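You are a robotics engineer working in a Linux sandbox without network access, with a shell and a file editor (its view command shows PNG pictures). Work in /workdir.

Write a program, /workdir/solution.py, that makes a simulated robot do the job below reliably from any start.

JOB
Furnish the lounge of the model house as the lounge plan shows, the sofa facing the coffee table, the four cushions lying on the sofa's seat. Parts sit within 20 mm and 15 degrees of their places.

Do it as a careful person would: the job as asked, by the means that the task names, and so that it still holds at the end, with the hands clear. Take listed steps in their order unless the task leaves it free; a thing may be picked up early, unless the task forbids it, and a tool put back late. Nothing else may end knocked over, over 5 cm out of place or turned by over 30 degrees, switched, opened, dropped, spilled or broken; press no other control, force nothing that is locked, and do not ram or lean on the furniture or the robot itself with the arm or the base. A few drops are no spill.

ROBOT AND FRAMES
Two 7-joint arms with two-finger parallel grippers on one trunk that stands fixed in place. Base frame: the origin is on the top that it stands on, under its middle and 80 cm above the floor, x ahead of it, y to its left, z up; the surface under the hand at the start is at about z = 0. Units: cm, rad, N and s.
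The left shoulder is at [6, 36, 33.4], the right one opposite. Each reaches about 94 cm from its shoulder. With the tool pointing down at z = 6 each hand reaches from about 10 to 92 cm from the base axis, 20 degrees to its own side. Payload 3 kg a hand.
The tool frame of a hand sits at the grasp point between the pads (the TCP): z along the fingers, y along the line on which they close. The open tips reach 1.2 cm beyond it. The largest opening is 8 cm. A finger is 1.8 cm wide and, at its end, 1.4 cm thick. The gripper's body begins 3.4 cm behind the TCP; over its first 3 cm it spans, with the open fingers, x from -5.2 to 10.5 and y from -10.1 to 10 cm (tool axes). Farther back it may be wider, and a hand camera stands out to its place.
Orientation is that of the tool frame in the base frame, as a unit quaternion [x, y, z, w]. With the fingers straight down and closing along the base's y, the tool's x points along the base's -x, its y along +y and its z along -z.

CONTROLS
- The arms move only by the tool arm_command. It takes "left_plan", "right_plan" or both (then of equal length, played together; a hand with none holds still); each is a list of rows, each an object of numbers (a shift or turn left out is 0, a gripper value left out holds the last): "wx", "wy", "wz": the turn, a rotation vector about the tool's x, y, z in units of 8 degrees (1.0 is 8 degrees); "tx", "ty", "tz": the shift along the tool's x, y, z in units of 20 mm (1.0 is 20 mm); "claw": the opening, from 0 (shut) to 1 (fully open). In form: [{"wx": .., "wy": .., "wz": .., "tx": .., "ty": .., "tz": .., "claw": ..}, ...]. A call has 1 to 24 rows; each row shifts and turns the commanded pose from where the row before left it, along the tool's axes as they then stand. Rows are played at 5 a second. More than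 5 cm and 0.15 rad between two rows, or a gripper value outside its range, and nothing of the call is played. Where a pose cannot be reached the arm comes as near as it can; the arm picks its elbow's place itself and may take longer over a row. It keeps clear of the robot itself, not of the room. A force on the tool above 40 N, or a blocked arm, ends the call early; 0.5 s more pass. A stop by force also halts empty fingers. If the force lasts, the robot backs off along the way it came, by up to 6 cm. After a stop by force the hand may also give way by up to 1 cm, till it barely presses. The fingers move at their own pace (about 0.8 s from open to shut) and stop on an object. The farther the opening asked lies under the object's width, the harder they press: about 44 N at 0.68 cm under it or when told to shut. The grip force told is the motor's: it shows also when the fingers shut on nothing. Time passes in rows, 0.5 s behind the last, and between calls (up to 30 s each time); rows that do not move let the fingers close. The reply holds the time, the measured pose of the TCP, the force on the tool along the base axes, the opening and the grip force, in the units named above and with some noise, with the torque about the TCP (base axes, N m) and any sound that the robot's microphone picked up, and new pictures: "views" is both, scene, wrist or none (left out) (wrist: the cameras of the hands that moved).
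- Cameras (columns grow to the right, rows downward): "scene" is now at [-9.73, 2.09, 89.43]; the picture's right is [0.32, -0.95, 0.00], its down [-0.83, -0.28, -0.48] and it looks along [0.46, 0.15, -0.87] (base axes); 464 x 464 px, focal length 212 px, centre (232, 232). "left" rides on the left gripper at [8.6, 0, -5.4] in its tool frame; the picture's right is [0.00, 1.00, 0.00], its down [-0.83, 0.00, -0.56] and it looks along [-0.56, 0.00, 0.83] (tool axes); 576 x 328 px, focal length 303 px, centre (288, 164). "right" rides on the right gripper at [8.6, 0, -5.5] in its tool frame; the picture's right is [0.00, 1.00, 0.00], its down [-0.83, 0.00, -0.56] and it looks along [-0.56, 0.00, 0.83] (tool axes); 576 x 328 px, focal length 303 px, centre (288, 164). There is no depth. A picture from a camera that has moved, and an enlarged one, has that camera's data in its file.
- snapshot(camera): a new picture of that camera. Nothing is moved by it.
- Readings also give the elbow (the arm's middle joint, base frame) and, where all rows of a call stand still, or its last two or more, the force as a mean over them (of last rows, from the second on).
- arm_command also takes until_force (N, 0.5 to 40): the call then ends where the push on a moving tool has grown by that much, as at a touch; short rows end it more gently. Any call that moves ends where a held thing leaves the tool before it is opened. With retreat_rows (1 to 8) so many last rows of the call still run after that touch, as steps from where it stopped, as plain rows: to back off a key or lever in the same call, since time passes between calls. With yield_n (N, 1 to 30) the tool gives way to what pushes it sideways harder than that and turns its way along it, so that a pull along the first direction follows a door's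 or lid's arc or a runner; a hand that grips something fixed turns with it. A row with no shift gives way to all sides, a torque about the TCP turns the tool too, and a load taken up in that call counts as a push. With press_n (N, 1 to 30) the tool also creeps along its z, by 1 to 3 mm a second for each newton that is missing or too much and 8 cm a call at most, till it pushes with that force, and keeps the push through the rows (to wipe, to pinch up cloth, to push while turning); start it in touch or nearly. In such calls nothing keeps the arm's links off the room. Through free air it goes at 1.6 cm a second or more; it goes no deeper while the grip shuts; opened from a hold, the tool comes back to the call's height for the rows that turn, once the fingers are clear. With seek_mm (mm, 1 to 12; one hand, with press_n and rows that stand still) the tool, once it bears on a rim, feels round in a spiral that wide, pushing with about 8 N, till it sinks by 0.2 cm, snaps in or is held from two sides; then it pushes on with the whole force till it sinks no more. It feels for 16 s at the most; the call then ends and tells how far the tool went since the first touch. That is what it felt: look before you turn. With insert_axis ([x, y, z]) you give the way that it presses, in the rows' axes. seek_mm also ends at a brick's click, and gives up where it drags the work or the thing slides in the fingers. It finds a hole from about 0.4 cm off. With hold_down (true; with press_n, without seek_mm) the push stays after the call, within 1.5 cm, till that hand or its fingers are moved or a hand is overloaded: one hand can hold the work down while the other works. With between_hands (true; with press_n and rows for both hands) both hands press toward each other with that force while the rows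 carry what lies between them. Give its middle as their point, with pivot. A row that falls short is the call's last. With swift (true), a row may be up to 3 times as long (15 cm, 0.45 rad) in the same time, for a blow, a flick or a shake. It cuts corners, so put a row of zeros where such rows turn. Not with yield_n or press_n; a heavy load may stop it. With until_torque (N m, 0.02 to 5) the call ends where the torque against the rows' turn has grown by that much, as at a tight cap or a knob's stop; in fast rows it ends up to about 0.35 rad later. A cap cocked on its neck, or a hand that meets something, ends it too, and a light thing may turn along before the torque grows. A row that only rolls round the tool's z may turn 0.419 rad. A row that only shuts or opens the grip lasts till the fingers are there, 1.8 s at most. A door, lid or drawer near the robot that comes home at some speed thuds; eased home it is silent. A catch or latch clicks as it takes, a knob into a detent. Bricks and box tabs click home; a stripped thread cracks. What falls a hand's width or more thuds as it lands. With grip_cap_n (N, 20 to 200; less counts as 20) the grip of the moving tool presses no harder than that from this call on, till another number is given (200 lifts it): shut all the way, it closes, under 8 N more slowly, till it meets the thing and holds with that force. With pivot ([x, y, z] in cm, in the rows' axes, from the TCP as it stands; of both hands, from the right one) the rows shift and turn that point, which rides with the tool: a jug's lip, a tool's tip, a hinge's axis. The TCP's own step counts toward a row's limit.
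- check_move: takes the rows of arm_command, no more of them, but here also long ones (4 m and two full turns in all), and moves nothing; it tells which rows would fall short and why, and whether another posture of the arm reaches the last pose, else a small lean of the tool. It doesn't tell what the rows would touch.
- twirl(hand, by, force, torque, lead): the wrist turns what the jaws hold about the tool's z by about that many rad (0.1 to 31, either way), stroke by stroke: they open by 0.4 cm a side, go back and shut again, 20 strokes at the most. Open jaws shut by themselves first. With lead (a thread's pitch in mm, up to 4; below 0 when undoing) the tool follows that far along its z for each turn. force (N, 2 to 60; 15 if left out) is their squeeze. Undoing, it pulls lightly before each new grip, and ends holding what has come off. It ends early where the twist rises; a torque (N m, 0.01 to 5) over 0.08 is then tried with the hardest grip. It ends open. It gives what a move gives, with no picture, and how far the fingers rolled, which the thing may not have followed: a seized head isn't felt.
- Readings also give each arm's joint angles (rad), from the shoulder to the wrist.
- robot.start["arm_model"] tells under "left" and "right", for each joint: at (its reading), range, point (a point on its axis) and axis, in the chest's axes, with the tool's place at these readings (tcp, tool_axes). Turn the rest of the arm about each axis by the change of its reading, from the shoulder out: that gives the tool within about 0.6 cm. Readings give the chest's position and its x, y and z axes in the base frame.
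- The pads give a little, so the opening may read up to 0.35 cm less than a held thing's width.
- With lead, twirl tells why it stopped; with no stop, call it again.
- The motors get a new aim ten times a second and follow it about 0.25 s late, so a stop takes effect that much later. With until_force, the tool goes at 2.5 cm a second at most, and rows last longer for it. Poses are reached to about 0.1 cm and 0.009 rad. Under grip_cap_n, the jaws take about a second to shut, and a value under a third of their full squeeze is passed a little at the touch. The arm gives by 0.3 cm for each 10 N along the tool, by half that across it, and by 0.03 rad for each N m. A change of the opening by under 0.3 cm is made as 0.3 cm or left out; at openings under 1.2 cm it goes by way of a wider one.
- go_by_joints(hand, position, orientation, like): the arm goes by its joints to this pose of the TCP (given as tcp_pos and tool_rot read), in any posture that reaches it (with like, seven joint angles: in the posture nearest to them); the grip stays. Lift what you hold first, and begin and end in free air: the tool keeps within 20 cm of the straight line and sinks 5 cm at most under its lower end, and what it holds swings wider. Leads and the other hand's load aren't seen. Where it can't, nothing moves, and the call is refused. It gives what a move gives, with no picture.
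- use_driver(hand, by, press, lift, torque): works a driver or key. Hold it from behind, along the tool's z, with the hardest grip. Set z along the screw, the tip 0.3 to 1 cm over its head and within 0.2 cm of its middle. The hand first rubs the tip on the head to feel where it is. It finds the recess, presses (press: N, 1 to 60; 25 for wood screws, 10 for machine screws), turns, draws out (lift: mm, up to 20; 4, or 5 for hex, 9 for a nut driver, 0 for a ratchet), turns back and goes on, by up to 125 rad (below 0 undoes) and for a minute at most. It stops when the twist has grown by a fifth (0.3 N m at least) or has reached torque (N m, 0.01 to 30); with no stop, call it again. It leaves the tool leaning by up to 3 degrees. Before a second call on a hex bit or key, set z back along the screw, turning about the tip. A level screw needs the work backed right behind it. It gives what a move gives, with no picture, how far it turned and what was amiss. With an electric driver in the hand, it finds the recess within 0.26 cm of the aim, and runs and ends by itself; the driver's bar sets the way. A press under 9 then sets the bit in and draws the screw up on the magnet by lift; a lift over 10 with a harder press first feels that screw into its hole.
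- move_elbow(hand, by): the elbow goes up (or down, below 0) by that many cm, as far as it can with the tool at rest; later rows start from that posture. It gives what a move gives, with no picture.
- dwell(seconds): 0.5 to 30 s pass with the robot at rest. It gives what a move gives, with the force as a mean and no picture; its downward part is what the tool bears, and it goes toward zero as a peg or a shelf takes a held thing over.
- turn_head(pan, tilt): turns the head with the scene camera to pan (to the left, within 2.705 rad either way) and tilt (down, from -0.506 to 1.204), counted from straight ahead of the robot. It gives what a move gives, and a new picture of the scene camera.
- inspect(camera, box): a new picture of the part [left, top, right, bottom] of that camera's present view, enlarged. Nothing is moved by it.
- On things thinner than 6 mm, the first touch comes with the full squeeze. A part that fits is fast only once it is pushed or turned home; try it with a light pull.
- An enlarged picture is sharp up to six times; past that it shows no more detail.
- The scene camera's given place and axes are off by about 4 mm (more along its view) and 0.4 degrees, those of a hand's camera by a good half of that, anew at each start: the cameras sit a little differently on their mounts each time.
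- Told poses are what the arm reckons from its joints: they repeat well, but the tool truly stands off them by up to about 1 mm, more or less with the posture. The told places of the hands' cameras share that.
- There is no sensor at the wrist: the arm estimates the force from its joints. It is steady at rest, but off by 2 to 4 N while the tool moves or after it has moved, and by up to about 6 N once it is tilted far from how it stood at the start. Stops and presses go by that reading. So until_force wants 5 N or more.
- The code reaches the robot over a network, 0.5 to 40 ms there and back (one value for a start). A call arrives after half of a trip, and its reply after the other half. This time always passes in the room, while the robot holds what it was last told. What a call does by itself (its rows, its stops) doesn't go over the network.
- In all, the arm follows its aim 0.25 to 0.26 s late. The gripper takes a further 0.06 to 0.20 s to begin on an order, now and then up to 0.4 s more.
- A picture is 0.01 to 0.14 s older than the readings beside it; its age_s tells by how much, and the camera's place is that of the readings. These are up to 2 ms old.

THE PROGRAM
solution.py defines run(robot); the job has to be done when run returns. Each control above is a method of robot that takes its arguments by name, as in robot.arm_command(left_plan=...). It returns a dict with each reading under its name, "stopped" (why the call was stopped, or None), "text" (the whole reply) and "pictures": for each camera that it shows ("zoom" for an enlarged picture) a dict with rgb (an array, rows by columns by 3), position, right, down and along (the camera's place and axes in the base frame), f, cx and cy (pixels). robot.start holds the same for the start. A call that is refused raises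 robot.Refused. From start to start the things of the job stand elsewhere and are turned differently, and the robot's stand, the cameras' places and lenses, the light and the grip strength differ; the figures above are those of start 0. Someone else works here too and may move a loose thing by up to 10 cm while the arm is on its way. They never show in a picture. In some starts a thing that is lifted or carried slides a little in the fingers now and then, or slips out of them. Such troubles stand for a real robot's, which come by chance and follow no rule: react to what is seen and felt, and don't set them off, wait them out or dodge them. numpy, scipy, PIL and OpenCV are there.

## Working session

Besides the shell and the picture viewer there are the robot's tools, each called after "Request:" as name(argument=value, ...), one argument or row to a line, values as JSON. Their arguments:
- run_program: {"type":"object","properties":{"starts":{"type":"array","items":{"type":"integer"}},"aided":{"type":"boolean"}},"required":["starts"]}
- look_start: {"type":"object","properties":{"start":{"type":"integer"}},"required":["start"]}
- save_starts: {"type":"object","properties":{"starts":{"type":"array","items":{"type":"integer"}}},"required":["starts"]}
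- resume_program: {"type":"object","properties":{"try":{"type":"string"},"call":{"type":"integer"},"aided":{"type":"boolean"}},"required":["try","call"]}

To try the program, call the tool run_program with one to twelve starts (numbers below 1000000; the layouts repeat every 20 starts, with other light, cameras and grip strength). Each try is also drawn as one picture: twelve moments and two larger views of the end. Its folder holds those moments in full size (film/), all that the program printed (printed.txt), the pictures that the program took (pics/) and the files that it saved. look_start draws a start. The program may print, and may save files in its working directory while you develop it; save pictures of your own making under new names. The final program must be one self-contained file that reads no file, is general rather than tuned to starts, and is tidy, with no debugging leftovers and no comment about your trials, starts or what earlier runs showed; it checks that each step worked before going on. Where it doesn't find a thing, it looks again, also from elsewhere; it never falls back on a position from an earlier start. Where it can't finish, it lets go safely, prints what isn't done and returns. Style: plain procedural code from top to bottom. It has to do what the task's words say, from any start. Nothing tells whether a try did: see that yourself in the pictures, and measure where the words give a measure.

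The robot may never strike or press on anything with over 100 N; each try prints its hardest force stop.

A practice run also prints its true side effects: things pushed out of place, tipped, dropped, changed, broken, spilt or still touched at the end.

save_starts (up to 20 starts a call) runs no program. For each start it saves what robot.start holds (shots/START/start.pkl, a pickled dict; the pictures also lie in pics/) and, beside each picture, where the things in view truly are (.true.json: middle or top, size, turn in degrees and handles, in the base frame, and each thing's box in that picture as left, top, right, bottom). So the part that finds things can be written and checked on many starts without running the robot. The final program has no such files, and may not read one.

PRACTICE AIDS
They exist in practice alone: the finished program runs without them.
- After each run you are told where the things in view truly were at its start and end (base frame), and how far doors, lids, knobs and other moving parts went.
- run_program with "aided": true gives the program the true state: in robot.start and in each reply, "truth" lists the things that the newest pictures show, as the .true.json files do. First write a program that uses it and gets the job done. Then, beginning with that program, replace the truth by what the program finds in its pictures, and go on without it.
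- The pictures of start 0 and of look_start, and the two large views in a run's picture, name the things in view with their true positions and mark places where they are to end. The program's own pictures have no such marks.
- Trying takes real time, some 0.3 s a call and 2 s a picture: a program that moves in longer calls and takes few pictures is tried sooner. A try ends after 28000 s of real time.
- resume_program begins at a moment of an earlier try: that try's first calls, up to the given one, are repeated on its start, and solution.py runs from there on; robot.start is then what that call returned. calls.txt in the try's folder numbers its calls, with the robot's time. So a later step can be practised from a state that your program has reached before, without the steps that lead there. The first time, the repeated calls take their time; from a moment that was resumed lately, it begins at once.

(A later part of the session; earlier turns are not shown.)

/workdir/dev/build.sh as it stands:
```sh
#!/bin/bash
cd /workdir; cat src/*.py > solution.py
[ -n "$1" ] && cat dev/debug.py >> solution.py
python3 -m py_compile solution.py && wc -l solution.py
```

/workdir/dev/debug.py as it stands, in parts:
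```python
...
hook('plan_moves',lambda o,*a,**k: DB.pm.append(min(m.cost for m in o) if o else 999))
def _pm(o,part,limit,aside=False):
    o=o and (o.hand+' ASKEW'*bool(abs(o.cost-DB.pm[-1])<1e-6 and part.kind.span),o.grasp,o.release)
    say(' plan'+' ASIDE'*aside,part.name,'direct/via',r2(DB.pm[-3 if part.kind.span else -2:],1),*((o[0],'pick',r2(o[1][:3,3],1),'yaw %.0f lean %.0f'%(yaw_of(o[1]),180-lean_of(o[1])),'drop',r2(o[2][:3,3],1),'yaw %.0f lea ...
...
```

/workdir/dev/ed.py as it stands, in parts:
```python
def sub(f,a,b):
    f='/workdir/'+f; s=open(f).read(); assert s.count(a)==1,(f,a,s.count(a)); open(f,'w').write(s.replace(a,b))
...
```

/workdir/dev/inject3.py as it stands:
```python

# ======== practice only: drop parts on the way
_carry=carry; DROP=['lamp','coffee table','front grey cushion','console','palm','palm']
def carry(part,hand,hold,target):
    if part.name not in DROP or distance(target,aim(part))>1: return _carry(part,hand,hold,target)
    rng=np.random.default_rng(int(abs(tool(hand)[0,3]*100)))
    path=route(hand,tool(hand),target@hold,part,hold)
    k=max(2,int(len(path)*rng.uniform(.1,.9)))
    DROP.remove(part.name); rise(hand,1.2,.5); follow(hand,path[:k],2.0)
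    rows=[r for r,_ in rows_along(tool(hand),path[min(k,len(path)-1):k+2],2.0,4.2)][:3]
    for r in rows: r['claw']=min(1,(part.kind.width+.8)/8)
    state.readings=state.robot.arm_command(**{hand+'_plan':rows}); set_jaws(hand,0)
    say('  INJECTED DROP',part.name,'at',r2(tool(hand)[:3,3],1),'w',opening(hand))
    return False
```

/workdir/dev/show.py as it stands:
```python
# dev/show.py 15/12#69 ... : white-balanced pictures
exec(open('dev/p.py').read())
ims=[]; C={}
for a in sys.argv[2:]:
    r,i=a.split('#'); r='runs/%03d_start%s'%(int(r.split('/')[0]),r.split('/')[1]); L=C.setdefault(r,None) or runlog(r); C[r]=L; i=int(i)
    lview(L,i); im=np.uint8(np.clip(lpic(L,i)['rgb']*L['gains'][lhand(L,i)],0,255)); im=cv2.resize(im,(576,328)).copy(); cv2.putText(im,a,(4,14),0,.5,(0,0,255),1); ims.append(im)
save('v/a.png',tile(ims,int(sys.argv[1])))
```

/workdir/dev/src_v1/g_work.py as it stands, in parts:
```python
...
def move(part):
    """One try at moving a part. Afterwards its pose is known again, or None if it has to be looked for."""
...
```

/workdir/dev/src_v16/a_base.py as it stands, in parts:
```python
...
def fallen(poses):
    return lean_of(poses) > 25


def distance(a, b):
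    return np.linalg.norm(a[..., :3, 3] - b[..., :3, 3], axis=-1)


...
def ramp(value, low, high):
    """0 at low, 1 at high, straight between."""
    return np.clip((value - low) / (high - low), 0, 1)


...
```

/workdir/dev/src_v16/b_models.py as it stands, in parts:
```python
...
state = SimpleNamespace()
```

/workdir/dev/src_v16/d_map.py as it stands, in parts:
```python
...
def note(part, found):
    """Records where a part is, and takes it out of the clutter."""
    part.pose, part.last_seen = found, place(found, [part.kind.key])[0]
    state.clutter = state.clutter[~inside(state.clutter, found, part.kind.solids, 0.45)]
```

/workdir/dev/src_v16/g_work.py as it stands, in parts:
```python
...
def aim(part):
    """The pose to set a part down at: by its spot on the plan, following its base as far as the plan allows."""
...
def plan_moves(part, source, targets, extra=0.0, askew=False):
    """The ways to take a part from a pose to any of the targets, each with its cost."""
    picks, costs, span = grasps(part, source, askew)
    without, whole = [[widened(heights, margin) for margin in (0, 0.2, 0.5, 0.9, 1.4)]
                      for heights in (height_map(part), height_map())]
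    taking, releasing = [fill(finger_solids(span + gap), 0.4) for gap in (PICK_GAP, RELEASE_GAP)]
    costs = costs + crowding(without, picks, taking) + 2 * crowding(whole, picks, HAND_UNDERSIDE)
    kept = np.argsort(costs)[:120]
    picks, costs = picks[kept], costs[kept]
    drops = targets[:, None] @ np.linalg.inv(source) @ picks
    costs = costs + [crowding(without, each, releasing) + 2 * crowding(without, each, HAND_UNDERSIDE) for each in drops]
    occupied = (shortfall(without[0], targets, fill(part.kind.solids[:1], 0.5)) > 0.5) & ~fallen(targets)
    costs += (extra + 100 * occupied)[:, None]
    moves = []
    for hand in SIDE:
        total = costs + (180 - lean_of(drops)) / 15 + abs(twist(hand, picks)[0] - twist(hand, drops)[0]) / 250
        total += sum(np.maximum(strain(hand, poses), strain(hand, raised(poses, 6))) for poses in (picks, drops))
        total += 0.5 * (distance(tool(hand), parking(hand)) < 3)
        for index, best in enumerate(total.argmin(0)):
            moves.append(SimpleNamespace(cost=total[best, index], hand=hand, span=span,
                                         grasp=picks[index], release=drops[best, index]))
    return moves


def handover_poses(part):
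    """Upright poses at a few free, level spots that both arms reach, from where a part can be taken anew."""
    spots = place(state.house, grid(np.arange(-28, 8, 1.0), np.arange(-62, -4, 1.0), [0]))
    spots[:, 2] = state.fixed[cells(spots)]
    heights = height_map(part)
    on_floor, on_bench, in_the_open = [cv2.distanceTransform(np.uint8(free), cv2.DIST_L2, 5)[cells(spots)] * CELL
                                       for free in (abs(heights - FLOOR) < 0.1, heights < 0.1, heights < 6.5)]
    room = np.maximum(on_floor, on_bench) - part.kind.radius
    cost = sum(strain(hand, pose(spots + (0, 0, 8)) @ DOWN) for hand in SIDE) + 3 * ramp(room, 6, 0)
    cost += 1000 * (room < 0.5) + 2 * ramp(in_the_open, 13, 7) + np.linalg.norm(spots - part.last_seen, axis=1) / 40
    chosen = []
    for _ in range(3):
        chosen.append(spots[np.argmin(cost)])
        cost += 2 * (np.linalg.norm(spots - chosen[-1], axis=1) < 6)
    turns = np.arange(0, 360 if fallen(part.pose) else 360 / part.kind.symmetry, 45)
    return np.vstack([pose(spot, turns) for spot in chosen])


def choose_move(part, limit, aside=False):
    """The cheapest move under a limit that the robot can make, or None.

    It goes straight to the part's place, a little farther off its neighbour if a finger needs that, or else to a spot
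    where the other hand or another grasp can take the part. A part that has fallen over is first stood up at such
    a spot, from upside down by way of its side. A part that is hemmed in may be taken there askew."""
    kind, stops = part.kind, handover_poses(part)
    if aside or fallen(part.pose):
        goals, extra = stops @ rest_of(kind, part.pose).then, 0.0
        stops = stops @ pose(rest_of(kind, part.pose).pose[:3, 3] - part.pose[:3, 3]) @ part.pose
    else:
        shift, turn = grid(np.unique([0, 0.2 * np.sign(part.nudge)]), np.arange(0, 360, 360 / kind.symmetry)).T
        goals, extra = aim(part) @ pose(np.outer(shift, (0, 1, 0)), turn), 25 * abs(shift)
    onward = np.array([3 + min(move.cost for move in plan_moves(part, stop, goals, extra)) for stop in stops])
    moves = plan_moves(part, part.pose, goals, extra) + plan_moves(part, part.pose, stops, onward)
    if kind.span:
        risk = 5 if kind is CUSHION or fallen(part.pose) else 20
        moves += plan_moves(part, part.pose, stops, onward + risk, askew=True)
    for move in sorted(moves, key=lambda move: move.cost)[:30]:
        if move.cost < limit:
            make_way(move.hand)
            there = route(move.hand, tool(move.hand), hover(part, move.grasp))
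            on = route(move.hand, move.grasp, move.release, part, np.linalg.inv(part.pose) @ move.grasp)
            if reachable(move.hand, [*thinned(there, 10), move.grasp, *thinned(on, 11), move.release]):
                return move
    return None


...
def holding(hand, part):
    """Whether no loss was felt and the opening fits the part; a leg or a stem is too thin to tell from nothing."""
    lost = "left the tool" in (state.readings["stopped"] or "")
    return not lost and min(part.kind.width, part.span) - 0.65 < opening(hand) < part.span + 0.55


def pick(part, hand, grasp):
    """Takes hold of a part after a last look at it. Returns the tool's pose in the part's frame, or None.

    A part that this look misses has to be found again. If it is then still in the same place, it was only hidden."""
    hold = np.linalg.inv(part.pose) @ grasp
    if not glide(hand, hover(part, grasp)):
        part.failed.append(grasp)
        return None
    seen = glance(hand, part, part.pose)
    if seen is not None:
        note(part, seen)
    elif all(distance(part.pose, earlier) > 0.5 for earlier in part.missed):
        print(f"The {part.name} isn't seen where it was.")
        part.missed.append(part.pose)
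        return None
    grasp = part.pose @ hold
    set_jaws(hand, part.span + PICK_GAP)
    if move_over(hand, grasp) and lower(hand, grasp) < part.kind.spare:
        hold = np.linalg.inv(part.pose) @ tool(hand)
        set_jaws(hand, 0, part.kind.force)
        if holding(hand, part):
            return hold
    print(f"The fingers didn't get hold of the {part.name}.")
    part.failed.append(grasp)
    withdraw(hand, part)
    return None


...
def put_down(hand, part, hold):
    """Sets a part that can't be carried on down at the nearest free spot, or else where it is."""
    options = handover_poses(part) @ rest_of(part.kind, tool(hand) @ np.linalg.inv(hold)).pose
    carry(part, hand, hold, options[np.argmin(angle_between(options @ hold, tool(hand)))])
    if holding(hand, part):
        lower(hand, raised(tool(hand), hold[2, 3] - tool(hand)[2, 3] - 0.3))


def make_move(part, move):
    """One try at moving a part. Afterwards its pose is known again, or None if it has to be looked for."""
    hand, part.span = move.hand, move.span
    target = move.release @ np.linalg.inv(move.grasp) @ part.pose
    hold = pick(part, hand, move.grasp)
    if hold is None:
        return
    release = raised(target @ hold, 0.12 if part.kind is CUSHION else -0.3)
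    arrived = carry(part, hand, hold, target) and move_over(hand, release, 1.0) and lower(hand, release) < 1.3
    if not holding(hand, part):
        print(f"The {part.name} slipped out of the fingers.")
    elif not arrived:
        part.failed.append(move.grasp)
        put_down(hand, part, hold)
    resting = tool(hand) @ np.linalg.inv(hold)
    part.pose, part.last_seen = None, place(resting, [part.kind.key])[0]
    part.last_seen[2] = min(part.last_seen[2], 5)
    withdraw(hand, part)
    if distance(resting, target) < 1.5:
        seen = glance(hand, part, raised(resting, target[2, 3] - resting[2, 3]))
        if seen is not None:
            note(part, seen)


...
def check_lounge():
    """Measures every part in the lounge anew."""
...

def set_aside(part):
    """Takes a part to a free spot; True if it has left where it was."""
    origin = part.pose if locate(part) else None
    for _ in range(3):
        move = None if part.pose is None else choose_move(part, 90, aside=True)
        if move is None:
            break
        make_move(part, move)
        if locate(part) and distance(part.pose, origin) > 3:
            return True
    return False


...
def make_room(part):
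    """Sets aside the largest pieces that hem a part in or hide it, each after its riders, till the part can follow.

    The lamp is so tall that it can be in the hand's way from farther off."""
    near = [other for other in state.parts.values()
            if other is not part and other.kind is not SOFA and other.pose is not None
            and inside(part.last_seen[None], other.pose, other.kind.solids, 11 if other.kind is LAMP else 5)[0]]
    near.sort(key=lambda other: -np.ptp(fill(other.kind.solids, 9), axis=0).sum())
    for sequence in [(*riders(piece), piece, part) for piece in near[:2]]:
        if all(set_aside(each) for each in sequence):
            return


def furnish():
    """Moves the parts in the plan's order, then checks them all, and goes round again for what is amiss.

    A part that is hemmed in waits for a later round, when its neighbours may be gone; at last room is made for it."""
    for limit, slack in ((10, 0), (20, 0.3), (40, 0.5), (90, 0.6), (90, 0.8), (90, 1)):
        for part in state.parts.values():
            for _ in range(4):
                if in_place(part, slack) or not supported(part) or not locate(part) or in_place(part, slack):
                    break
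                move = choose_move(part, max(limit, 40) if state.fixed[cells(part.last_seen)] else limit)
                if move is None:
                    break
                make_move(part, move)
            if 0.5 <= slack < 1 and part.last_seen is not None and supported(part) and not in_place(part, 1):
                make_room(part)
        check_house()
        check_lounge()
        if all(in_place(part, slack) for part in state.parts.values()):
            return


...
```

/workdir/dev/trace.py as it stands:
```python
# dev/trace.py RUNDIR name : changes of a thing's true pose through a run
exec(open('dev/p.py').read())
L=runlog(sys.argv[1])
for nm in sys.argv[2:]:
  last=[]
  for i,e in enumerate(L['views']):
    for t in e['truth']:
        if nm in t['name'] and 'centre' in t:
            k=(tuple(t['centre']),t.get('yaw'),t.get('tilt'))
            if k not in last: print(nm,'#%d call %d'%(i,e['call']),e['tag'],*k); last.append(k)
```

```bash
cd /workdir && cat dev/ed.py && python3 - <<'E'
exec(open('dev/ed.py').read())
sub(G,'''> 0.5) & ~fallen(targets)''','''> 0.4) & ~fallen(targets)''')
sub(G,'''def handover_poses(part):
    """Upright poses at a few free, level spots that both arms reach, from where a part can be taken anew."""''',
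'''def handover_poses(part, avoid=None):
    """Upright poses at a few free, level spots that both arms reach, well away from a point if one is given."""''')
sub(G,'''    chosen = []
    for _ in range(3):''','''    if avoid is not None:
        cost += 10 * ramp(np.linalg.norm(spots - avoid, axis=1), 14, 6)
    chosen = []
    for _ in range(3):''')
sub(G,'def choose_move(part, limit, aside=False):','def choose_move(part, limit, avoid=None):')
sub(G,'''    a spot, from upside down by way of its side. A part that is hemmed in may be taken there askew."""
    kind, stops = part.kind, handover_poses(part)
    if aside or fallen(part.pose):''','''    a spot, from upside down by way of its side. A part that is hemmed in may be taken there askew. With a point to
    avoid, the part is only set aside."""
    kind, stops = part.kind, handover_poses(part, avoid)
    if avoid is not None or fallen(part.pose):''')
sub(G,'''def set_aside(part):
    """Takes a part to a free spot; True if it has left where it was."""''','''def set_aside(part, avoid):
    """Takes a part to a free spot away from a point; True if it has left where it was."""''')
sub(G,'choose_move(part, 90, aside=True)','choose_move(part, 90, avoid)')
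sub(G,'if all(set_aside(each) for each in sequence):','if all(set_aside(each, part.last_seen) for each in sequence):')
sub(G,'''    """One try at moving a part. Afterwards its pose is known again, or None if it has to be looked for."""''',
'''    """One try at moving a part. Afterwards its pose is known again, or None if it has to be looked for.

    If something stops it on the way to its place, the lounge is measured anew."""''')
sub(G,'''    if not holding(hand, part):
        print(f"The {part.name} slipped out of the fingers.")
    elif not arrived:
        part.failed.append(move.grasp)
        put_down(hand, part, hold)
''','''    blocked = holding(hand, part) and not arrived
    if blocked:
        print(f"The {part.name} can't be set down where it was to go.")
        part.failed.append(move.grasp)
        put_down(hand, part, hold)
    elif not holding(hand, part):
        print(f"The {part.name} slipped out of the fingers.")
''')
sub(G,'''        if seen is not None:
            note(part, seen)


# ---''','''        if seen is not None:
            note(part, seen)
    if blocked and distance(target, aim(part)) < 1:
        check_lounge()


# ---''')
sub(G,'''((10, 0), (20, 0.3), (40, 0.5), (90, 0.6), (90, 0.8), (90, 1)):
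        for part in state.parts.values():
            for _ in range(4):''','''((10, 0), (20, 0.3), (40, 0.5), (90, 0.6), (90, 0.8), (90, 1), (90, 1)):
        for part in state.parts.values():
            for _ in range(7):''')
E
sed -i 's/def _pm(o,part,limit,aside=False):/def _pm(o,part,limit,avoid=None):\n    aside=avoid is not None/' dev/debug.py; diff -r src dev/src_v16
```

```text
def sub(f,a,b):
    f='/workdir/'+f; s=open(f).read(); assert s.count(a)==1,(f,a,s.count(a)); open(f,'w').write(s.replace(a,b))
def between(f,a,b,new):
    f='/workdir/'+f; s=open(f).read(); i=s.index(a); j=s.index(b,i) if b else len(s); open(f,'w').write(s[:i]+new+s[j:])
A,B,C,D,M,F,G=['src/'+n+'.py' for n in 'a_base b_models c_see d_map e_move f_look g_work'.split()]
diff -r src/g_work.py dev/src_v16/g_work.py
86c86
<     occupied = (shortfall(without[0], targets, fill(part.kind.solids[:1], 0.5)) > 0.4) & ~fallen(targets)
---
>     occupied = (shortfall(without[0], targets, fill(part.kind.solids[:1], 0.5)) > 0.5) & ~fallen(targets)
99,100c99,100
< def handover_poses(part, avoid=None):
<     """Upright poses at a few free, level spots that both arms reach, well away from a point if one is given."""
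---
> def handover_poses(part):
>     """Upright poses at a few free, level spots that both arms reach, from where a part can be taken anew."""
109,110d108
<     if avoid is not None:
<         cost += 10 * ramp(np.linalg.norm(spots - avoid, axis=1), 14, 6)
119c117
< def choose_move(part, limit, avoid=None):
---
> def choose_move(part, limit, aside=False):
124,127c122,124
<     a spot, from upside down by way of its side. A part that is hemmed in may be taken there askew. With a point to
<     avoid, the part is only set aside."""
<     kind, stops = part.kind, handover_poses(part, avoid)
<     if avoid is not None or fallen(part.pose):
---
>     a spot, from upside down by way of its side. A part that is hemmed in may be taken there askew."""
>     kind, stops = part.kind, handover_poses(part)
>     if aside or fallen(part.pose):
217,219c214
<     """One try at moving a part. Afterwards its pose is known again, or None if it has to be looked for.
< 
<     If something stops it on the way to its place, the lounge is measured anew."""
---
>     """One try at moving a part. Afterwards its pose is known again, or None if it has to be looked for."""
227,229c222,224
<     blocked = holding(hand, part) and not arrived
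<     if blocked:
<         print(f"The {part.name} can't be set down where it was to go.")
---
>     if not holding(hand, part):
>         print(f"The {part.name} slipped out of the fingers.")
>     elif not arrived:
232,233d226
<     elif not holding(hand, part):
<         print(f"The {part.name} slipped out of the fingers.")
242,243d234
<     if blocked and distance(target, aim(part)) < 1:
<         check_lounge()
270,271c261,262
< def set_aside(part, avoid):
<     """Takes a part to a free spot away from a point; True if it has left where it was."""
---
> def set_aside(part):
>     """Takes a part to a free spot; True if it has left where it was."""
274c265
<         move = None if part.pose is None else choose_move(part, 90, avoid)
---
>         move = None if part.pose is None else choose_move(part, 90, aside=True)
299c290
<         if all(set_aside(each, part.last_seen) for each in sequence):
---
>         if all(set_aside(each) for each in sequence):
307c298
<     for limit, slack in ((10, 0), (20, 0.3), (40, 0.5), (90, 0.6), (90, 0.8), (90, 1), (90, 1)):
---
>     for limit, slack in ((10, 0), (20, 0.3), (40, 0.5), (90, 0.6), (90, 0.8), (90, 1)):
309c300
<             for _ in range(7):
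---
>             for _ in range(4):
```

```bash
cd /workdir && python3 - <<'E'
exec(open('dev/ed.py').read())
sub(G,'    if blocked and distance(target, aim(part)) < 1:\n','    if blocked:\n')
sub(G,'If something stops it on the way to its place, the lounge is measured anew.','If something stops it on the way, the lounge is measured anew.')
sub(G,'(90, 0.8), (90, 1), (90, 1))','(90, 0.8), (90, 0.9), (90, 1))')
E
cp -r src dev/src_v17; dev/build.sh debug; cat dev/inject3.py >> solution.py; python3 -m py_compile solution.py && echo ok
```

```text
1340 solution.py
ok
```

Request:
run_program(
  starts=[194,181,183,186,195,199],
  aided=true,
)

```text
start 194: the program ran to its end; ended at 1792 s after 1071 calls; force stops 0; side effects: none; picture: runs/053_start194/film.png
truly, at the start (base frame, cm): miniature grey sofa middle [30.0, 28.0, 3.2], turned 0.0 degrees; miniature console table middle [35.4, -14.5, 1.9], turned -74.0 degrees; miniature floor lamp middle [24.5, -26.7, 4.2], turned -151.0 degrees; miniature coffee table middle [36.0, -21.5, 1.1], turned -93.0 degrees; miniature box tree middle [59.7, 16.3, 12.8], turned -90.0 degrees; keep box lid middle [65.6, -35.0, 5.9], turned to -0.0 degrees (shut 0.0, open 105.0); miniature log middle [58.9, 17.8, 4.7], turned -90.0 degrees; miniature log middle [58.7, 17.0, 4.4], turned -90.0 degrees; miniature log middle [59.0, 18.5, 4.4], turned -90.0 degrees; model house middle [45.0, 26.0, 20.6], turned -90.0 degrees; miniature log middle [58.7, 18.4, 3.5], turned -90.0 degrees; miniature armchair middle [48.0, -24.5, 1.8], turned -10.0 degrees; floor veneer strip middle [52.0, -32.5, 0.1], turned 0.0 degrees; floor veneer strip middle [52.0, -35.7, 0.1], turned 2.0 degrees; resin armchair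 print middle [48.5, -46.1, 2.2], turned 0.0 degrees; wooden keep box middle [66.0, -35.0, 2.8], turned -90.0 degrees
truly, at the end (base frame, cm): miniature grey sofa middle [44.0, 15.9, 3.2], turned -90.0 degrees; miniature cushion middle [37.9, 17.2, 3.7], turned -180.0 degrees; miniature cushion middle [45.8, 17.1, 3.7], turned 0.0 degrees; miniature cushion middle [42.0, 17.2, 3.7], turned -90.0 degrees; miniature cushion middle [49.6, 17.2, 3.7], turned 0.0 degrees; miniature console table middle [43.4, 9.6, 3.1], turned -90.0 degrees; miniature potted palm middle [46.7, 9.7, 6.0], turned -91.0 degrees; miniature floor lamp middle [54.4, 9.0, 5.4], turned -89.0 degrees; miniature coffee table middle [44.1, 24.2, 2.3], turned -90.0 degrees
truly, parts that move: keep box lid turns from 0 (shut) to 105 (open) degrees: -0 at the start, -0 to -0 on the way, -0 at the end; engraver hood turns from 0 (shut) to 135 (open) degrees: -0 at the start, -0 to -0 on the way, -0 at the end; right work clamp turns from 0 (shut) to 90 (open) degrees: 90 at the start, 90 to 90 on the way, 90 at the end; curing box door turns from 0 (shut) to 115 (open) degrees: 0 at the start, 0 to 0 on the way, 0 at the end; miniature lamp switch slides from 0 (shut) to 4 (open) mm: 0 at the start, 0 to 0 on the way, -0 at the end
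The lamp slipped out of the fingers.
The coffee table slipped out of the fingers.
The fingers didn't get hold of the coffee table.
The front grey cushion slipped out of the fingers.
The console slipped out of the fingers.
The palm slipped out of the fingers.
The palm slipped out of the fingers.
The lounge is furnished as the plan shows.

start 181: the program ran to its end; ended at 1390 s after 837 calls; force stops 0; side effects: none; picture: runs/053_start181/film.png
truly, at the start (base frame, cm): miniature grey sofa middle [30.0, 28.0, 3.2], turned 0.0 degrees; miniature cushion middle [42.5, -31.7, 0.4], turned -59.0 degrees; miniature console table middle [35.3, -15.0, 1.9], turned -88.0 degrees; miniature potted palm middle [47.0, -30.7, 1.1], turned 5.0 degrees; miniature floor lamp middle [41.4, -27.3, 4.2], turned -176.0 degrees; miniature coffee table middle [38.8, -21.9, 1.1], turned -77.0 degrees; miniature box tree middle [59.7, 16.3, 12.8], turned -90.0 degrees; miniature log middle [58.9, 17.8, 4.7], turned -90.0 degrees; miniature log middle [58.7, 17.0, 4.4], turned -90.0 degrees; miniature log middle [59.0, 18.5, 4.4], turned -90.0 degrees; miniature log middle [59.0, 16.5, 3.4], turned -90.0 degrees; miniature log middle [58.7, 18.4, 3.5], turned -90.0 degrees; miniature log middle [58.7, 17.7, 3.4], turned -90.0 degrees; model house middle [45.0, 26.0, 20.6], turned -90.0 degrees; miniature log middle [58.9, 19.0, 3.4], turned -90.0 degrees; miniature armchair middle [48.0, -24.5, 1.8], turned -10.0 degrees
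truly, at the end (base frame, cm): miniature grey sofa middle [44.3, 15.7, 3.2], turned -90.0 degrees; miniature cushion middle [50.1, 16.9, 3.7], turned -90.0 degrees; miniature cushion middle [42.0, 17.1, 3.7], turned 0.0 degrees; miniature cushion middle [46.1, 17.1, 3.7], turned 0.0 degrees; miniature cushion middle [38.1, 17.2, 3.7], turned 180.0 degrees; miniature console table middle [44.0, 9.5, 3.1], turned -90.0 degrees; miniature potted palm middle [47.3, 9.3, 6.0], turned -92.0 degrees; miniature floor lamp middle [54.3, 9.1, 5.4], turned -93.0 degrees; miniature coffee table middle [44.1, 24.2, 2.3], turned -90.0 degrees
truly, parts that move: keep box lid turns from 0 (shut) to 105 (open) degrees: -0 at the start, -0 to -0 on the way, -0 at the end; engraver hood turns from 0 (shut) to 135 (open) degrees: -0 at the start, -0 to -0 on the way, -0 at the end; right work clamp turns from 0 (shut) to 90 (open) degrees: 90 at the start, 90 to 90 on the way, 90 at the end; curing box door turns from 0 (shut) to 115 (open) degrees: 0 at the start, 0 to 0 on the way, 0 at the end; miniature lamp switch slides from 0 (shut) to 4 (open) mm: 0 at the start, 0 to 0 on the way, 0 at the end
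The lamp slipped out of the fingers.
The coffee table slipped out of the fingers.
The front grey cushion slipped out of the fingers.
The console slipped out of the fingers.
The palm slipped out of the fingers.
The palm slipped out of the fingers.
The lounge is furnished as the plan shows.

start 183: the program ran to its end; ended at 5485 s after 4414 calls; force stops 0; side effects: none; picture: runs/053_start183/film.png
truly, at the start (base frame, cm): miniature grey sofa middle [30.0, 58.0, 3.2], turned 0.0 degrees; miniature console table middle [35.3, 14.4, 1.9], turned -84.0 degrees; miniature floor lamp middle [30.5, -5.2, 4.2], turned 108.0 degrees; miniature coffee table middle [39.9, 5.1, 1.1], turned -80.0 degrees; miniature box tree middle [59.7, 46.3, 12.8], turned -90.0 degrees; model house middle [45.0, 56.0, 20.6], turned -90.0 degrees; miniature armchair middle [48.0, 5.5, 1.8], turned -10.0 degrees; keep box lid middle [65.6, -5.0, 5.9], turned to -0.0 degrees (shut 0.0, open 105.0); miniature armchair middle [47.5, 13.5, 1.8], turned 5.0 degrees; miniature log middle [58.9, 47.8, 4.7], turned -90.0 degrees; miniature log middle [58.7, 47.0, 4.4], turned -90.0 degrees; floor veneer strip middle [52.0, -2.5, 0.1], turned 0.0 degrees; miniature log middle [59.0, 48.5, 4.4], turned -90.0 degrees; floor veneer strip middle [52.0, -5.7, 0.1], turned 2.0 degrees; miniature log middle [58.7, 48.4, 3.5], turned -90.0 degrees; miniature log middle [59.0, 46.5, 3.4], turned -90.0 degrees
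truly, at the end (base frame, cm): miniature grey sofa middle [44.1, 45.8, 3.2], turned -91.0 degrees; miniature cushion middle [42.9, 26.9, 1.6], turned -90.0 degrees; miniature cushion middle [49.8, 46.9, 3.7], turned 178.0 degrees; miniature console table middle [36.9, 10.8, 1.9], turned -135.0 degrees; miniature floor lamp middle [26.7, 2.2, 4.3], turned -174.0 degrees; miniature coffee table middle [43.8, 47.1, 4.3], turned -90.0 degrees
truly, parts that move: keep box lid turns from 0 (shut) to 105 (open) degrees: -0 at the start, -0 to -0 on the way, -0 at the end; curing box door turns from 0 (shut) to 115 (open) degrees: 0 at the start, 0 to 0 on the way, 0 at the end; miniature lamp switch slides from 0 (shut) to 4 (open) mm: 0 at the start, 0 to 0 on the way, 0 at the end; curing time dial turns from -60 (shut) to 60 (open) degrees: -60 at the start, -60 to -60 on the way, -60 at the end; curing turntable turns from 0 (shut) to 360 (open) degrees: -0 at the start, -0 to -0 on the way, -0 at the end; curing box start button slides from 0 (shut) to 3 (open) mm: -0 at the start, -0 to -0 on the way, -0 at the end
The lamp slipped out of the fingers.
The coffee table slipped out of the fingers.
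The coffee table isn't seen where it was.
The fingers didn't get hold of the coffee table.
The fingers didn't get hold of the coffee table.
The fingers didn't get hold of the coffee table.
The fingers didn't get hold of the coffee table.
The console slipped out of the fingers.
The palm slipped out of the fingers.
The palm slipped out of the fingers.
The fingers didn't get hold of the coffee table.
The fingers didn't get hold of the coffee table.
The fingers didn't get hold of the coffee table.
The fingers didn't get hold of the coffee table.
The fingers didn't get hold of the coffee table.
The fingers didn't get hold of the coffee table.
The fingers didn't get hold of the coffee table.
The fingers didn't get hold of the coffee table.
The fingers didn't get hold of the coffee table.
The fingers didn't get hold of the coffee table.
The fingers didn't get hold of the coffee table.
The fingers didn't get hold of the coffee table.
The fingers didn't get hold of the coffee table.
The fingers didn't get hold of the coffee table.
The fingers didn't get hold of the front blue cushion.
The fingers didn't get hold of the front blue cushion.
The fingers didn't get hold of the coffee table.
The fingers didn't get hold of the coffee table.
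The fingers didn't get hold of the coffee table.
The fingers didn't get hold of the coffee table.
The fingers didn't get hold of the coffee table.
The fingers didn't get hold of the coffee table.
The fingers didn't get hold of the coffee table.
The fingers didn't get hold of the coffee table.
The fingers didn't get hold of the coffee table.
The fingers didn't get hold of the coffee table.
The fingers didn't get hold of the coffee table.
Not done: lamp, sofa, coffee table, back blue cushion, back grey cushion, front grey cushion, front blue cushion, console, palm

start 186: the program ran to its end; ended at 2319 s after 1420 calls; force stops 0; side effects: none; picture: runs/053_start186/film.png
truly, at the start (base frame, cm): miniature grey sofa middle [30.0, 53.0, 3.2], turned 0.0 degrees; miniature console table middle [30.6, 9.9, 1.9], turned -81.0 degrees; miniature floor lamp middle [23.4, -3.3, 4.2], turned 88.0 degrees; miniature coffee table middle [39.6, 3.4, 1.1], turned -105.0 degrees; miniature box tree middle [59.7, 41.3, 12.8], turned -90.0 degrees; model house middle [45.0, 51.0, 20.6], turned -90.0 degrees; miniature log middle [58.9, 42.8, 4.7], turned -90.0 degrees; miniature log middle [59.0, 43.5, 4.4], turned -90.0 degrees; miniature dining chair middle [45.9, 65.9, 3.5], turned -90.0 degrees; miniature dining chair middle [42.4, 66.0, 3.5], turned -90.0 degrees; miniature log middle [58.7, 42.0, 4.4], turned -90.0 degrees; miniature log middle [58.7, 43.4, 3.5], turned -90.0 degrees; miniature dining table middle [42.8, 69.4, 3.4], turned -90.0 degrees; keep box lid middle [65.6, -10.0, 5.9], turned to -0.0 degrees (shut 0.0, open 105.0); miniature dining chair middle [42.5, 73.3, 3.5], turned 89.0 degrees; miniature dining chair middle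 [45.8, 73.6, 3.5], turned 90.0 degrees
truly, at the end (base frame, cm): miniature grey sofa middle [44.1, 40.9, 3.2], turned -90.0 degrees; miniature cushion middle [38.1, 42.2, 3.7], turned 91.0 degrees; miniature cushion middle [45.8, 42.3, 3.7], turned -90.0 degrees; miniature cushion middle [42.0, 42.2, 3.7], turned -179.0 degrees; miniature cushion middle [49.6, 42.3, 3.7], turned 1.0 degrees; miniature console table middle [46.2, 28.4, 3.1], turned -133.0 degrees; miniature potted palm middle [37.6, -9.3, 1.1], turned -146.0 degrees; miniature floor lamp middle [54.2, 34.2, 5.4], turned -88.0 degrees; miniature coffee table middle [44.0, 49.3, 2.3], turned -90.0 degrees
truly, parts that move: keep box lid turns from 0 (shut) to 105 (open) degrees: -0 at the start, -0 to -0 on the way, -0 at the end; curing box door turns from 0 (shut) to 115 (open) degrees: 0 at the start, 0 to 0 on the way, 0 at the end; miniature lamp switch slides from 0 (shut) to 4 (open) mm: 0 at the start, 0 to 0 on the way, 0 at the end
The lamp slipped out of the fingers.
The coffee table slipped out of the fingers.
The front grey cushion slipped out of the fingers.
The console slipped out of the fingers.
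The console slipped out of the fingers.
The fingers didn't get hold of the console.
The console isn't seen where it was.
The fingers didn't get hold of the console.
The fingers didn't get hold of the console.
The fingers didn't get hold of the console.
The fingers didn't get hold of the console.
The fingers didn't get hold of the console.
The fingers didn't get hold of the console.
The fingers didn't get hold of the console.
The fingers didn't get hold of the console.
The fingers didn't get hold of the console.
The fingers didn't get hold of the console.
The fingers didn't get hold of the console.
Not done: console, palm

start 195: the program ran to its end; ended at 2830 s after 2062 calls; force stops 0; side effects: none; picture: runs/053_start195/film.png
truly, at the start (base frame, cm): miniature grey sofa middle [30.0, 28.0, 3.2], turned 0.0 degrees; miniature console table middle [32.7, -15.8, 1.9], turned -89.0 degrees; miniature floor lamp middle [45.7, -31.7, 4.2], turned 35.0 degrees; miniature coffee table middle [38.9, -21.8, 1.1], turned -91.0 degrees; miniature box tree middle [59.7, 16.3, 12.8], turned -90.0 degrees; miniature log middle [58.9, 17.8, 4.7], turned -90.0 degrees; miniature log middle [58.7, 17.0, 4.4], turned -90.0 degrees; miniature log middle [59.0, 18.5, 4.4], turned -90.0 degrees; miniature log middle [58.7, 18.4, 3.5], turned -90.0 degrees; model house middle [45.0, 26.0, 20.6], turned -90.0 degrees; resin armchair print middle [48.5, -46.1, 2.2], turned 0.0 degrees; keep box lid middle [65.6, -35.0, 5.9], turned to -0.0 degrees (shut 0.0, open 105.0); soft dusting brush middle [37.5, -39.6, 0.5], turned -1.0 degrees; floor veneer strip middle [52.0, -35.7, 0.1], turned 2.0 degrees; miniature armchair middle [48.0, -24.5, 1.8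], turned -10.0 degrees; floor veneer strip middle [52.0, -32.5, 0.1], turned 0.0 degrees
truly, at the end (base frame, cm): miniature grey sofa middle [44.0, 15.8, 3.2], turned -90.0 degrees; miniature cushion middle [38.2, 17.1, 3.7], turned 90.0 degrees; miniature cushion middle [45.9, 17.2, 3.7], turned -90.0 degrees; miniature cushion middle [42.0, 17.2, 3.7], turned -90.0 degrees; miniature cushion middle [49.8, 17.1, 3.7], turned 0.0 degrees; miniature console table middle [42.9, 3.1, 2.4], turned -3.0 degrees; miniature potted palm middle [31.6, -20.4, 1.1], turned 22.0 degrees; miniature floor lamp middle [54.4, 9.1, 5.4], turned -88.0 degrees; miniature coffee table middle [42.0, -13.6, 2.1], turned 108.0 degrees
truly, parts that move: keep box lid turns from 0 (shut) to 105 (open) degrees: -0 at the start, -0 to -0 on the way, -0 at the end; curing box door turns from 0 (shut) to 115 (open) degrees: 0 at the start, 0 to 0 on the way, 0 at the end; engraver hood turns from 0 (shut) to 135 (open) degrees: -0 at the start, -0 to -0 on the way, -0 at the end; right work clamp turns from 0 (shut) to 90 (open) degrees: 90 at the start, 90 to 90 on the way, 90 at the end; miniature lamp switch slides from 0 (shut) to 4 (open) mm: -0 at the start, -0 to -0 on the way, 0 at the end
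The lamp slipped out of the fingers.
The coffee table slipped out of the fingers.
The front grey cushion slipped out of the fingers.
The front grey cushion slipped out of the fingers.
The console slipped out of the fingers.
Not done: coffee table, console, palm

start 199: the program ran to its end; ended at 1558 s after 889 calls; force stops 0; side effects: none; picture: runs/053_start199/film.png
truly, at the start (base frame, cm): miniature grey sofa middle [30.0, 63.0, 3.2], turned 0.0 degrees; miniature cushion middle [48.5, 4.3, 0.5], turned 136.0 degrees; miniature console table middle [32.6, 18.2, 1.9], turned -109.0 degrees; miniature floor lamp middle [32.2, 0.7, 4.2], turned -175.0 degrees; miniature coffee table middle [40.8, 8.0, 1.1], turned 12.0 degrees; miniature box tree middle [59.7, 51.3, 12.8], turned -90.0 degrees; model house middle [45.0, 61.0, 20.6], turned -90.0 degrees; keep box lid middle [65.6, 0.0, 5.9], turned to -0.0 degrees (shut 0.0, open 105.0); miniature dining chair middle [39.0, 75.8, 3.5], turned -90.0 degrees; miniature log middle [58.9, 52.8, 4.7], turned -90.0 degrees; miniature dining chair middle [42.4, 76.0, 3.5], turned -90.0 degrees; miniature log middle [58.7, 52.0, 4.4], turned -90.0 degrees; miniature log middle [59.0, 53.5, 4.4], turned -90.0 degrees; miniature log middle [58.7, 53.4, 3.5], turned -90.0 degrees; miniature dining chair middle [45.9, 75.9, 3.5], turned -90.0 degrees; miniature armchair middle [48.0, 10.5, 1.8], turned -10.0 degrees
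truly, at the end (base frame, cm): miniature grey sofa middle [44.1, 50.9, 3.2], turned -90.0 degrees; miniature cushion middle [49.7, 52.0, 3.7], turned 90.0 degrees; miniature cushion middle [45.9, 52.3, 3.7], turned 90.0 degrees; miniature cushion middle [41.9, 52.2, 3.7], turned 90.0 degrees; miniature cushion middle [38.1, 52.2, 3.7], turned 91.0 degrees; miniature console table middle [44.1, 44.6, 3.1], turned -89.0 degrees; miniature potted palm middle [47.6, 44.5, 6.0], turned -91.0 degrees; miniature floor lamp middle [54.3, 44.2, 5.4], turned -93.0 degrees; miniature coffee table middle [44.0, 59.3, 2.3], turned 90.0 degrees
truly, parts that move: keep box lid turns from 0 (shut) to 105 (open) degrees: -0 at the start, -0 to -0 on the way, -0 at the end; miniature lamp switch slides from 0 (shut) to 4 (open) mm: 0 at the start, 0 to 0 on the way, 0 at the end; curing box door turns from 0 (shut) to 115 (open) degrees: 0 at the start, 0 to 0 on the way, 0 at the end
The lamp slipped out of the fingers.
The coffee table slipped out of the fingers.
The front grey cushion slipped out of the fingers.
The console slipped out of the fingers.
The palm slipped out of the fingers.
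The palm slipped out of the fingers.
The lounge is furnished as the plan shows.
```

```bash
cd /workdir && R=runs/053_start183; python3 dev/trace.py $R coffee | head -12; grep -a "coffee" $R/log.txt | head -24 | cut -c1-170; echo; R=runs/053_start195; python3 dev/trace.py $R coffee console | head -14; grep -a "plan co\|INJECTED DROP co\|MOVED co" $R/log.txt | head -20 | cut -c1-170; echo; R=runs/053_start186;  python3 dev/trace.py $R console | head -14; grep -a "plan con\|INJECTED DROP con\|MOVED con\|SOUND" $R/log.txt | head -24 | cut -c1-170
```

```text
coffee #0 call 4 calib  (39.9, 5.1, 1.1) -80.0 0
coffee #46 call 190 scan  (43.9, 47.0, 4.3) -90.0 0
coffee #71 call 299 scan  (43.8, 47.0, 4.3) -90.0 0
coffee #583 call 1908 scan  (43.8, 46.9, 4.3) -90.0 0
coffee #608 call 2022 glance front blue cushion (43.8, 47.2, 4.3) -90.0 0
coffee #618 call 2059 scan  (43.8, 47.1, 4.3) -90.0 0
coffee #775 call 2510 scan  (43.9, 47.1, 4.3) -90.0 0
[ 22]    search coffee table 0.65 err 6.94,7.98,0.56 yaw 81 lean 31/0; 0.64
[ 32]    search coffee table 0.91 err -0.11,-0.13,-0.05 yaw 0 lean 0/0; 0.57
[ 42]    search coffee table 0.91 err -0.11,-0.12,-0.05 yaw 0 lean 0/0; 0.75
[ 52]    search coffee table 0.77 err -0.13,0.06,1.16 yaw 3 lean 35/0; 0.59
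[ 62]    search coffee table 0.75 err 17.10,62.05,2.77 yaw -20 lean 47/0; 0.73
[166]    search coffee table 0.96 err -0.09,-0.14,-0.05 yaw 0 lean 0/0; 0.70
[167]  plan coffee table direct/via [1.3, 4.3, 25.4] left pick [39.8, 5.0, 2.0] yaw 10 lean 0 drop [44.1, 53.9, 3.2] yaw -0 lean 0
[170]   glance coffee table #45 0.92 err -0.21,-0.16,-0.05 yaw 0 lean 0/0 
[181]   INJECTED DROP coffee table at [44.0, 51.0, 7.8] w 0.0
[186] MOVED coffee table False t=620 clock 354
[196]    search coffee table 0.71 err 0.31,-0.24,-0.49 yaw 2 lean 15/0; 0.44
[200]  plan coffee table direct/via [28.0, 23.7, 146.4] left pick [45.9, 46.8, 5.2] yaw 2 lean 3 drop [41.2, 5.3, 2.0] yaw -45 lean 12
[203]   glance coffee table #50 0.56 err 0.31,-0.13,-0.49 yaw -2 lean 15/0 REJECTED
[203] MOVED coffee table False t=634 clock 372
[213]    search coffee table 0.59 err 0.92,-0.31,-1.00 yaw -1 lean 34/0; 0.39
[213]    search PERCHED coffee table 0.82 err -0.06,-0.13,0.17 yaw 0 lean 0/0; 0.51
[214]  plan coffee table direct/via [14.5, 18.0, 24.7] left pick [43.8, 46.9, 5.4] yaw 0 lean 0 drop [44.1, 53.9, 3.2] yaw -0 lean 0
[217]   glance coffee table #55 0.88 err -0.15,-0.19,0.17 yaw 0 lean 0/0 
[226] MOVED coffee table False t=662 clock 402
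[236]    search coffee table 0.58 err 0.85,-0.24,-1.10 yaw 2 lean 30/0; 0.39
[236]    search PERCHED coffee table 0.81 err -0.04,-0.13,0.11 yaw 1 lean 0/0; 0.52
[237]  plan coffee table direct/via [16.5, 19.5, 24.7] left pick [42.9, 46.9, 5.4] yaw 1 lean 0 drop [43.1, 53.9, 3.2] yaw -0 lean 0
[240]   glance coffee table #60 0.88 err -0.09,-0.18,0.11 yaw 1 lean 0/0 
[249] MOVED coffee table False t=684 clock 430

coffee #0 call 4 calib  (38.9, -21.8, 1.1) -91.0 0
coffee #46 call 205 scan  (42.0, -13.6, 2.1) 108.0 102
console #0 call 4 calib  (32.7, -15.8, 1.9) -89.0 0
console #161 call 664 scan  (33.2, -24.2, 2.1) 98.0 178
console #174 call 724 glance console (42.9, 3.1, 2.4) -3.0 90
[182]  plan coffee table direct/via [2.3, 5.8, 25.4] left pick [41.1, -21.8, 2.0] yaw -1 lean 0 drop [46.1, 24.2, 3.2] yaw 0 lean 0
[196]   INJECTED DROP coffee table at [44.3, -7.6, 7.1] w 0.0
[201] MOVED coffee table False t=617 clock 370
[636]  plan console direct/via [5.6, 8.6] left pick [37.5, -15.7, 3.6] yaw -179 lean 0 drop [49.0, 9.5, 4.8] yaw -180 lean 0
[650]   INJECTED DROP console at [37.1, -16.8, 8.9] w 0.0
[655] MOVED console False t=1285 clock 1051
[701]  plan console direct/via [8.5, 18.5] right pick [26.9, -23.5, 3.8] yaw 98 lean 54 drop [39.9, -2.3, 4.0] yaw 135 lean 36
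[724] MOVED console False t=1402 clock 1175
[739]  plan console direct/via [255.0, 266.8] NONE
[953]  plan console direct/via [253.9, 262.6] NONE
[1170]  plan console direct/via [254.1, 262.9] NONE
[1387]  plan console direct/via [254.1, 262.8] NONE
[1603]  plan console direct/via [254.3, 262.9] NONE
[1820]  plan console direct/via [254.3, 263.0] NONE
[2036]  plan console direct/via [254.3, 262.9] NONE

console #0 call 4 calib  (30.6, 9.9, 1.9) -81.0 0
console #90 call 425 scan  (37.5, 8.3, 1.9) 83.0 180
console #103 call 475 glance console (45.4, 27.2, 2.4) 177.0 90
console #109 call 512 scan  (46.2, 28.4, 3.1) -133.0 180
[403]  plan console direct/via [6.4, 9.0] left pick [27.3, 9.4, 3.6] yaw 9 lean 0 drop [40.6, 34.5, 4.8] yaw 1 lean 0
[416]   INJECTED DROP console at [37.8, 15.5, 7.3] w 0.0
[421] MOVED console False t=850 clock 714
[452]  plan console direct/via [8.1, 15.7] left pick [31.3, 7.6, 3.8] yaw -97 lean 54 drop [48.3, 21.7, 4.0] yaw 45 lean 36
[475] MOVED console False t=937 clock 798
[489]  plan console direct/via [257.6, 23.8] left pick [48.3, 21.5, 4.0] yaw -135 lean 37 drop [39.8, 30.4, 4.0] yaw 45 lean 37
[507] MOVED console False t=992 clock 859
[518]  plan console direct/via [256.4, 46.6] NONE
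[580]  plan console direct/via [35.0, 43.8] left pick [49.8, 23.3, 5.0] yaw 48 lean 42 drop [31.2, 0.9, 2.7] yaw -0 lean 48
[592] MOVED console False t=1135 clock 991
[606]  plan console direct/via [40.9, 45.6] NONE
[636]  plan console direct/via [256.4, 46.6] NONE
[691] MOVED console False t=1345 clock 1140
[720] MOVED console False t=1389 clock 1194
[746] MOVED console False t=1434 clock 1242
[819]  plan console direct/via [45.1, 53.9] left pick [49.8, 23.3, 5.0] yaw 48 lean 42 drop [32.2, 0.9, 2.7] yaw -0 lean 48
[832] MOVED console False t=1567 clock 1367
[847]  plan console direct/via [256.7, 60.7] left pick [49.8, 23.3, 5.0] yaw -132 lean 42 drop [37.3, 10.6, 3.8] yaw -42 lean 42
[861] MOVED console False t=1613 clock 1420
[874]  plan console direct/via [256.7, 64.7] left pick [49.8, 23.3, 5.0] yaw -132 lean 42 drop [37.3, 10.5, 3.8] yaw -42 lean 42
[888] MOVED console False t=1655 clock 1470
[904]  plan console direct/via [256.7, 66.8] right pick [49.8, 23.3, 5.0] yaw 48 lean 42 drop [30.9, 0.9, 3.8] yaw 3 lean 42
[918] MOVED console False t=1703 clock 1524
[934]  plan console direct/via [256.7, 72.9] left pick [49.8, 23.3, 5.0] yaw -132 lean 42 drop [37.3, 10.6, 3.8] yaw -42 lean 42
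```

```bash
cd /workdir && python3 dev/show.py 3 53/183#47 53/183#50 53/183#55 53/195#46 53/195#47 53/195#48 53/195#175 53/186#109 53/186#110; awk -F'[][]' '{n=$2+0; if (n>=214 && n<=226) print}' runs/053_start183/log.txt | cut -c1-150;  awk -F'[][]' '{n=$2+0; if (n>=489 && n<=510) print}' runs/053_start186/log.txt | cut -c1-150; awk -F'[][]' '{n=$2+0; if (n>=580 && n<=592) print}' runs/053_start186/log.txt | cut -c1-150
```

```text
[214]  plan coffee table direct/via [14.5, 18.0, 24.7] left pick [43.8, 46.9, 5.4] yaw 0 lean 0 drop [44.1, 53.9, 3.2] yaw -0 lean 0
[217]   glance coffee table #55 0.88 err -0.15,-0.19,0.17 yaw 0 lean 0/0 
[222]    STOP arm_command stopped in row 7 (left hand): the force on the tool changed by as much as was asked; the commanded pose now lies on the row'
[222]   lower stop 0.90 F [1.7, -0.1, -0.2]
[226]   pick FAILED w 7.97
[226] MOVED coffee table False t=662 clock 402
[489]  plan console direct/via [257.6, 23.8] left pick [48.3, 21.5, 4.0] yaw -135 lean 37 drop [39.8, 30.4, 4.0] yaw 45 lean 37
[493]   glance console #108 0.82 err -0.05,-0.07,0.09 yaw 48 lean 89/90 
[498]   lower stop 0.07 F [-2.6, 0.5, 0.3]
[499]   pick ok w 0.17
[501]    STOP arm_command stopped in row 4 (left hand): the held thing left the tool; the commanded pose is now the measured one w [0.0, 8.01]
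[501]   carry False w 0.0 at [47.8, 21.7, 7.0]
[507] MOVED console False t=992 clock 859
[580]  plan console direct/via [35.0, 43.8] left pick [49.8, 23.3, 5.0] yaw 48 lean 42 drop [31.2, 0.9, 2.7] yaw -0 lean 48
[583]   glance console #131 0.57 err 0.24,0.08,-0.05 yaw 1 lean 180/180 
[587]    STOP arm_command stopped in row 12 (left hand): the force on the tool changed by as much as was asked; the commanded pose now lies on the row
[587]   lower stop 1.08 F [-2.2, -0.2, 1.1]
[592]   pick FAILED w 7.95
[592] MOVED console False t=1135 clock 991
```

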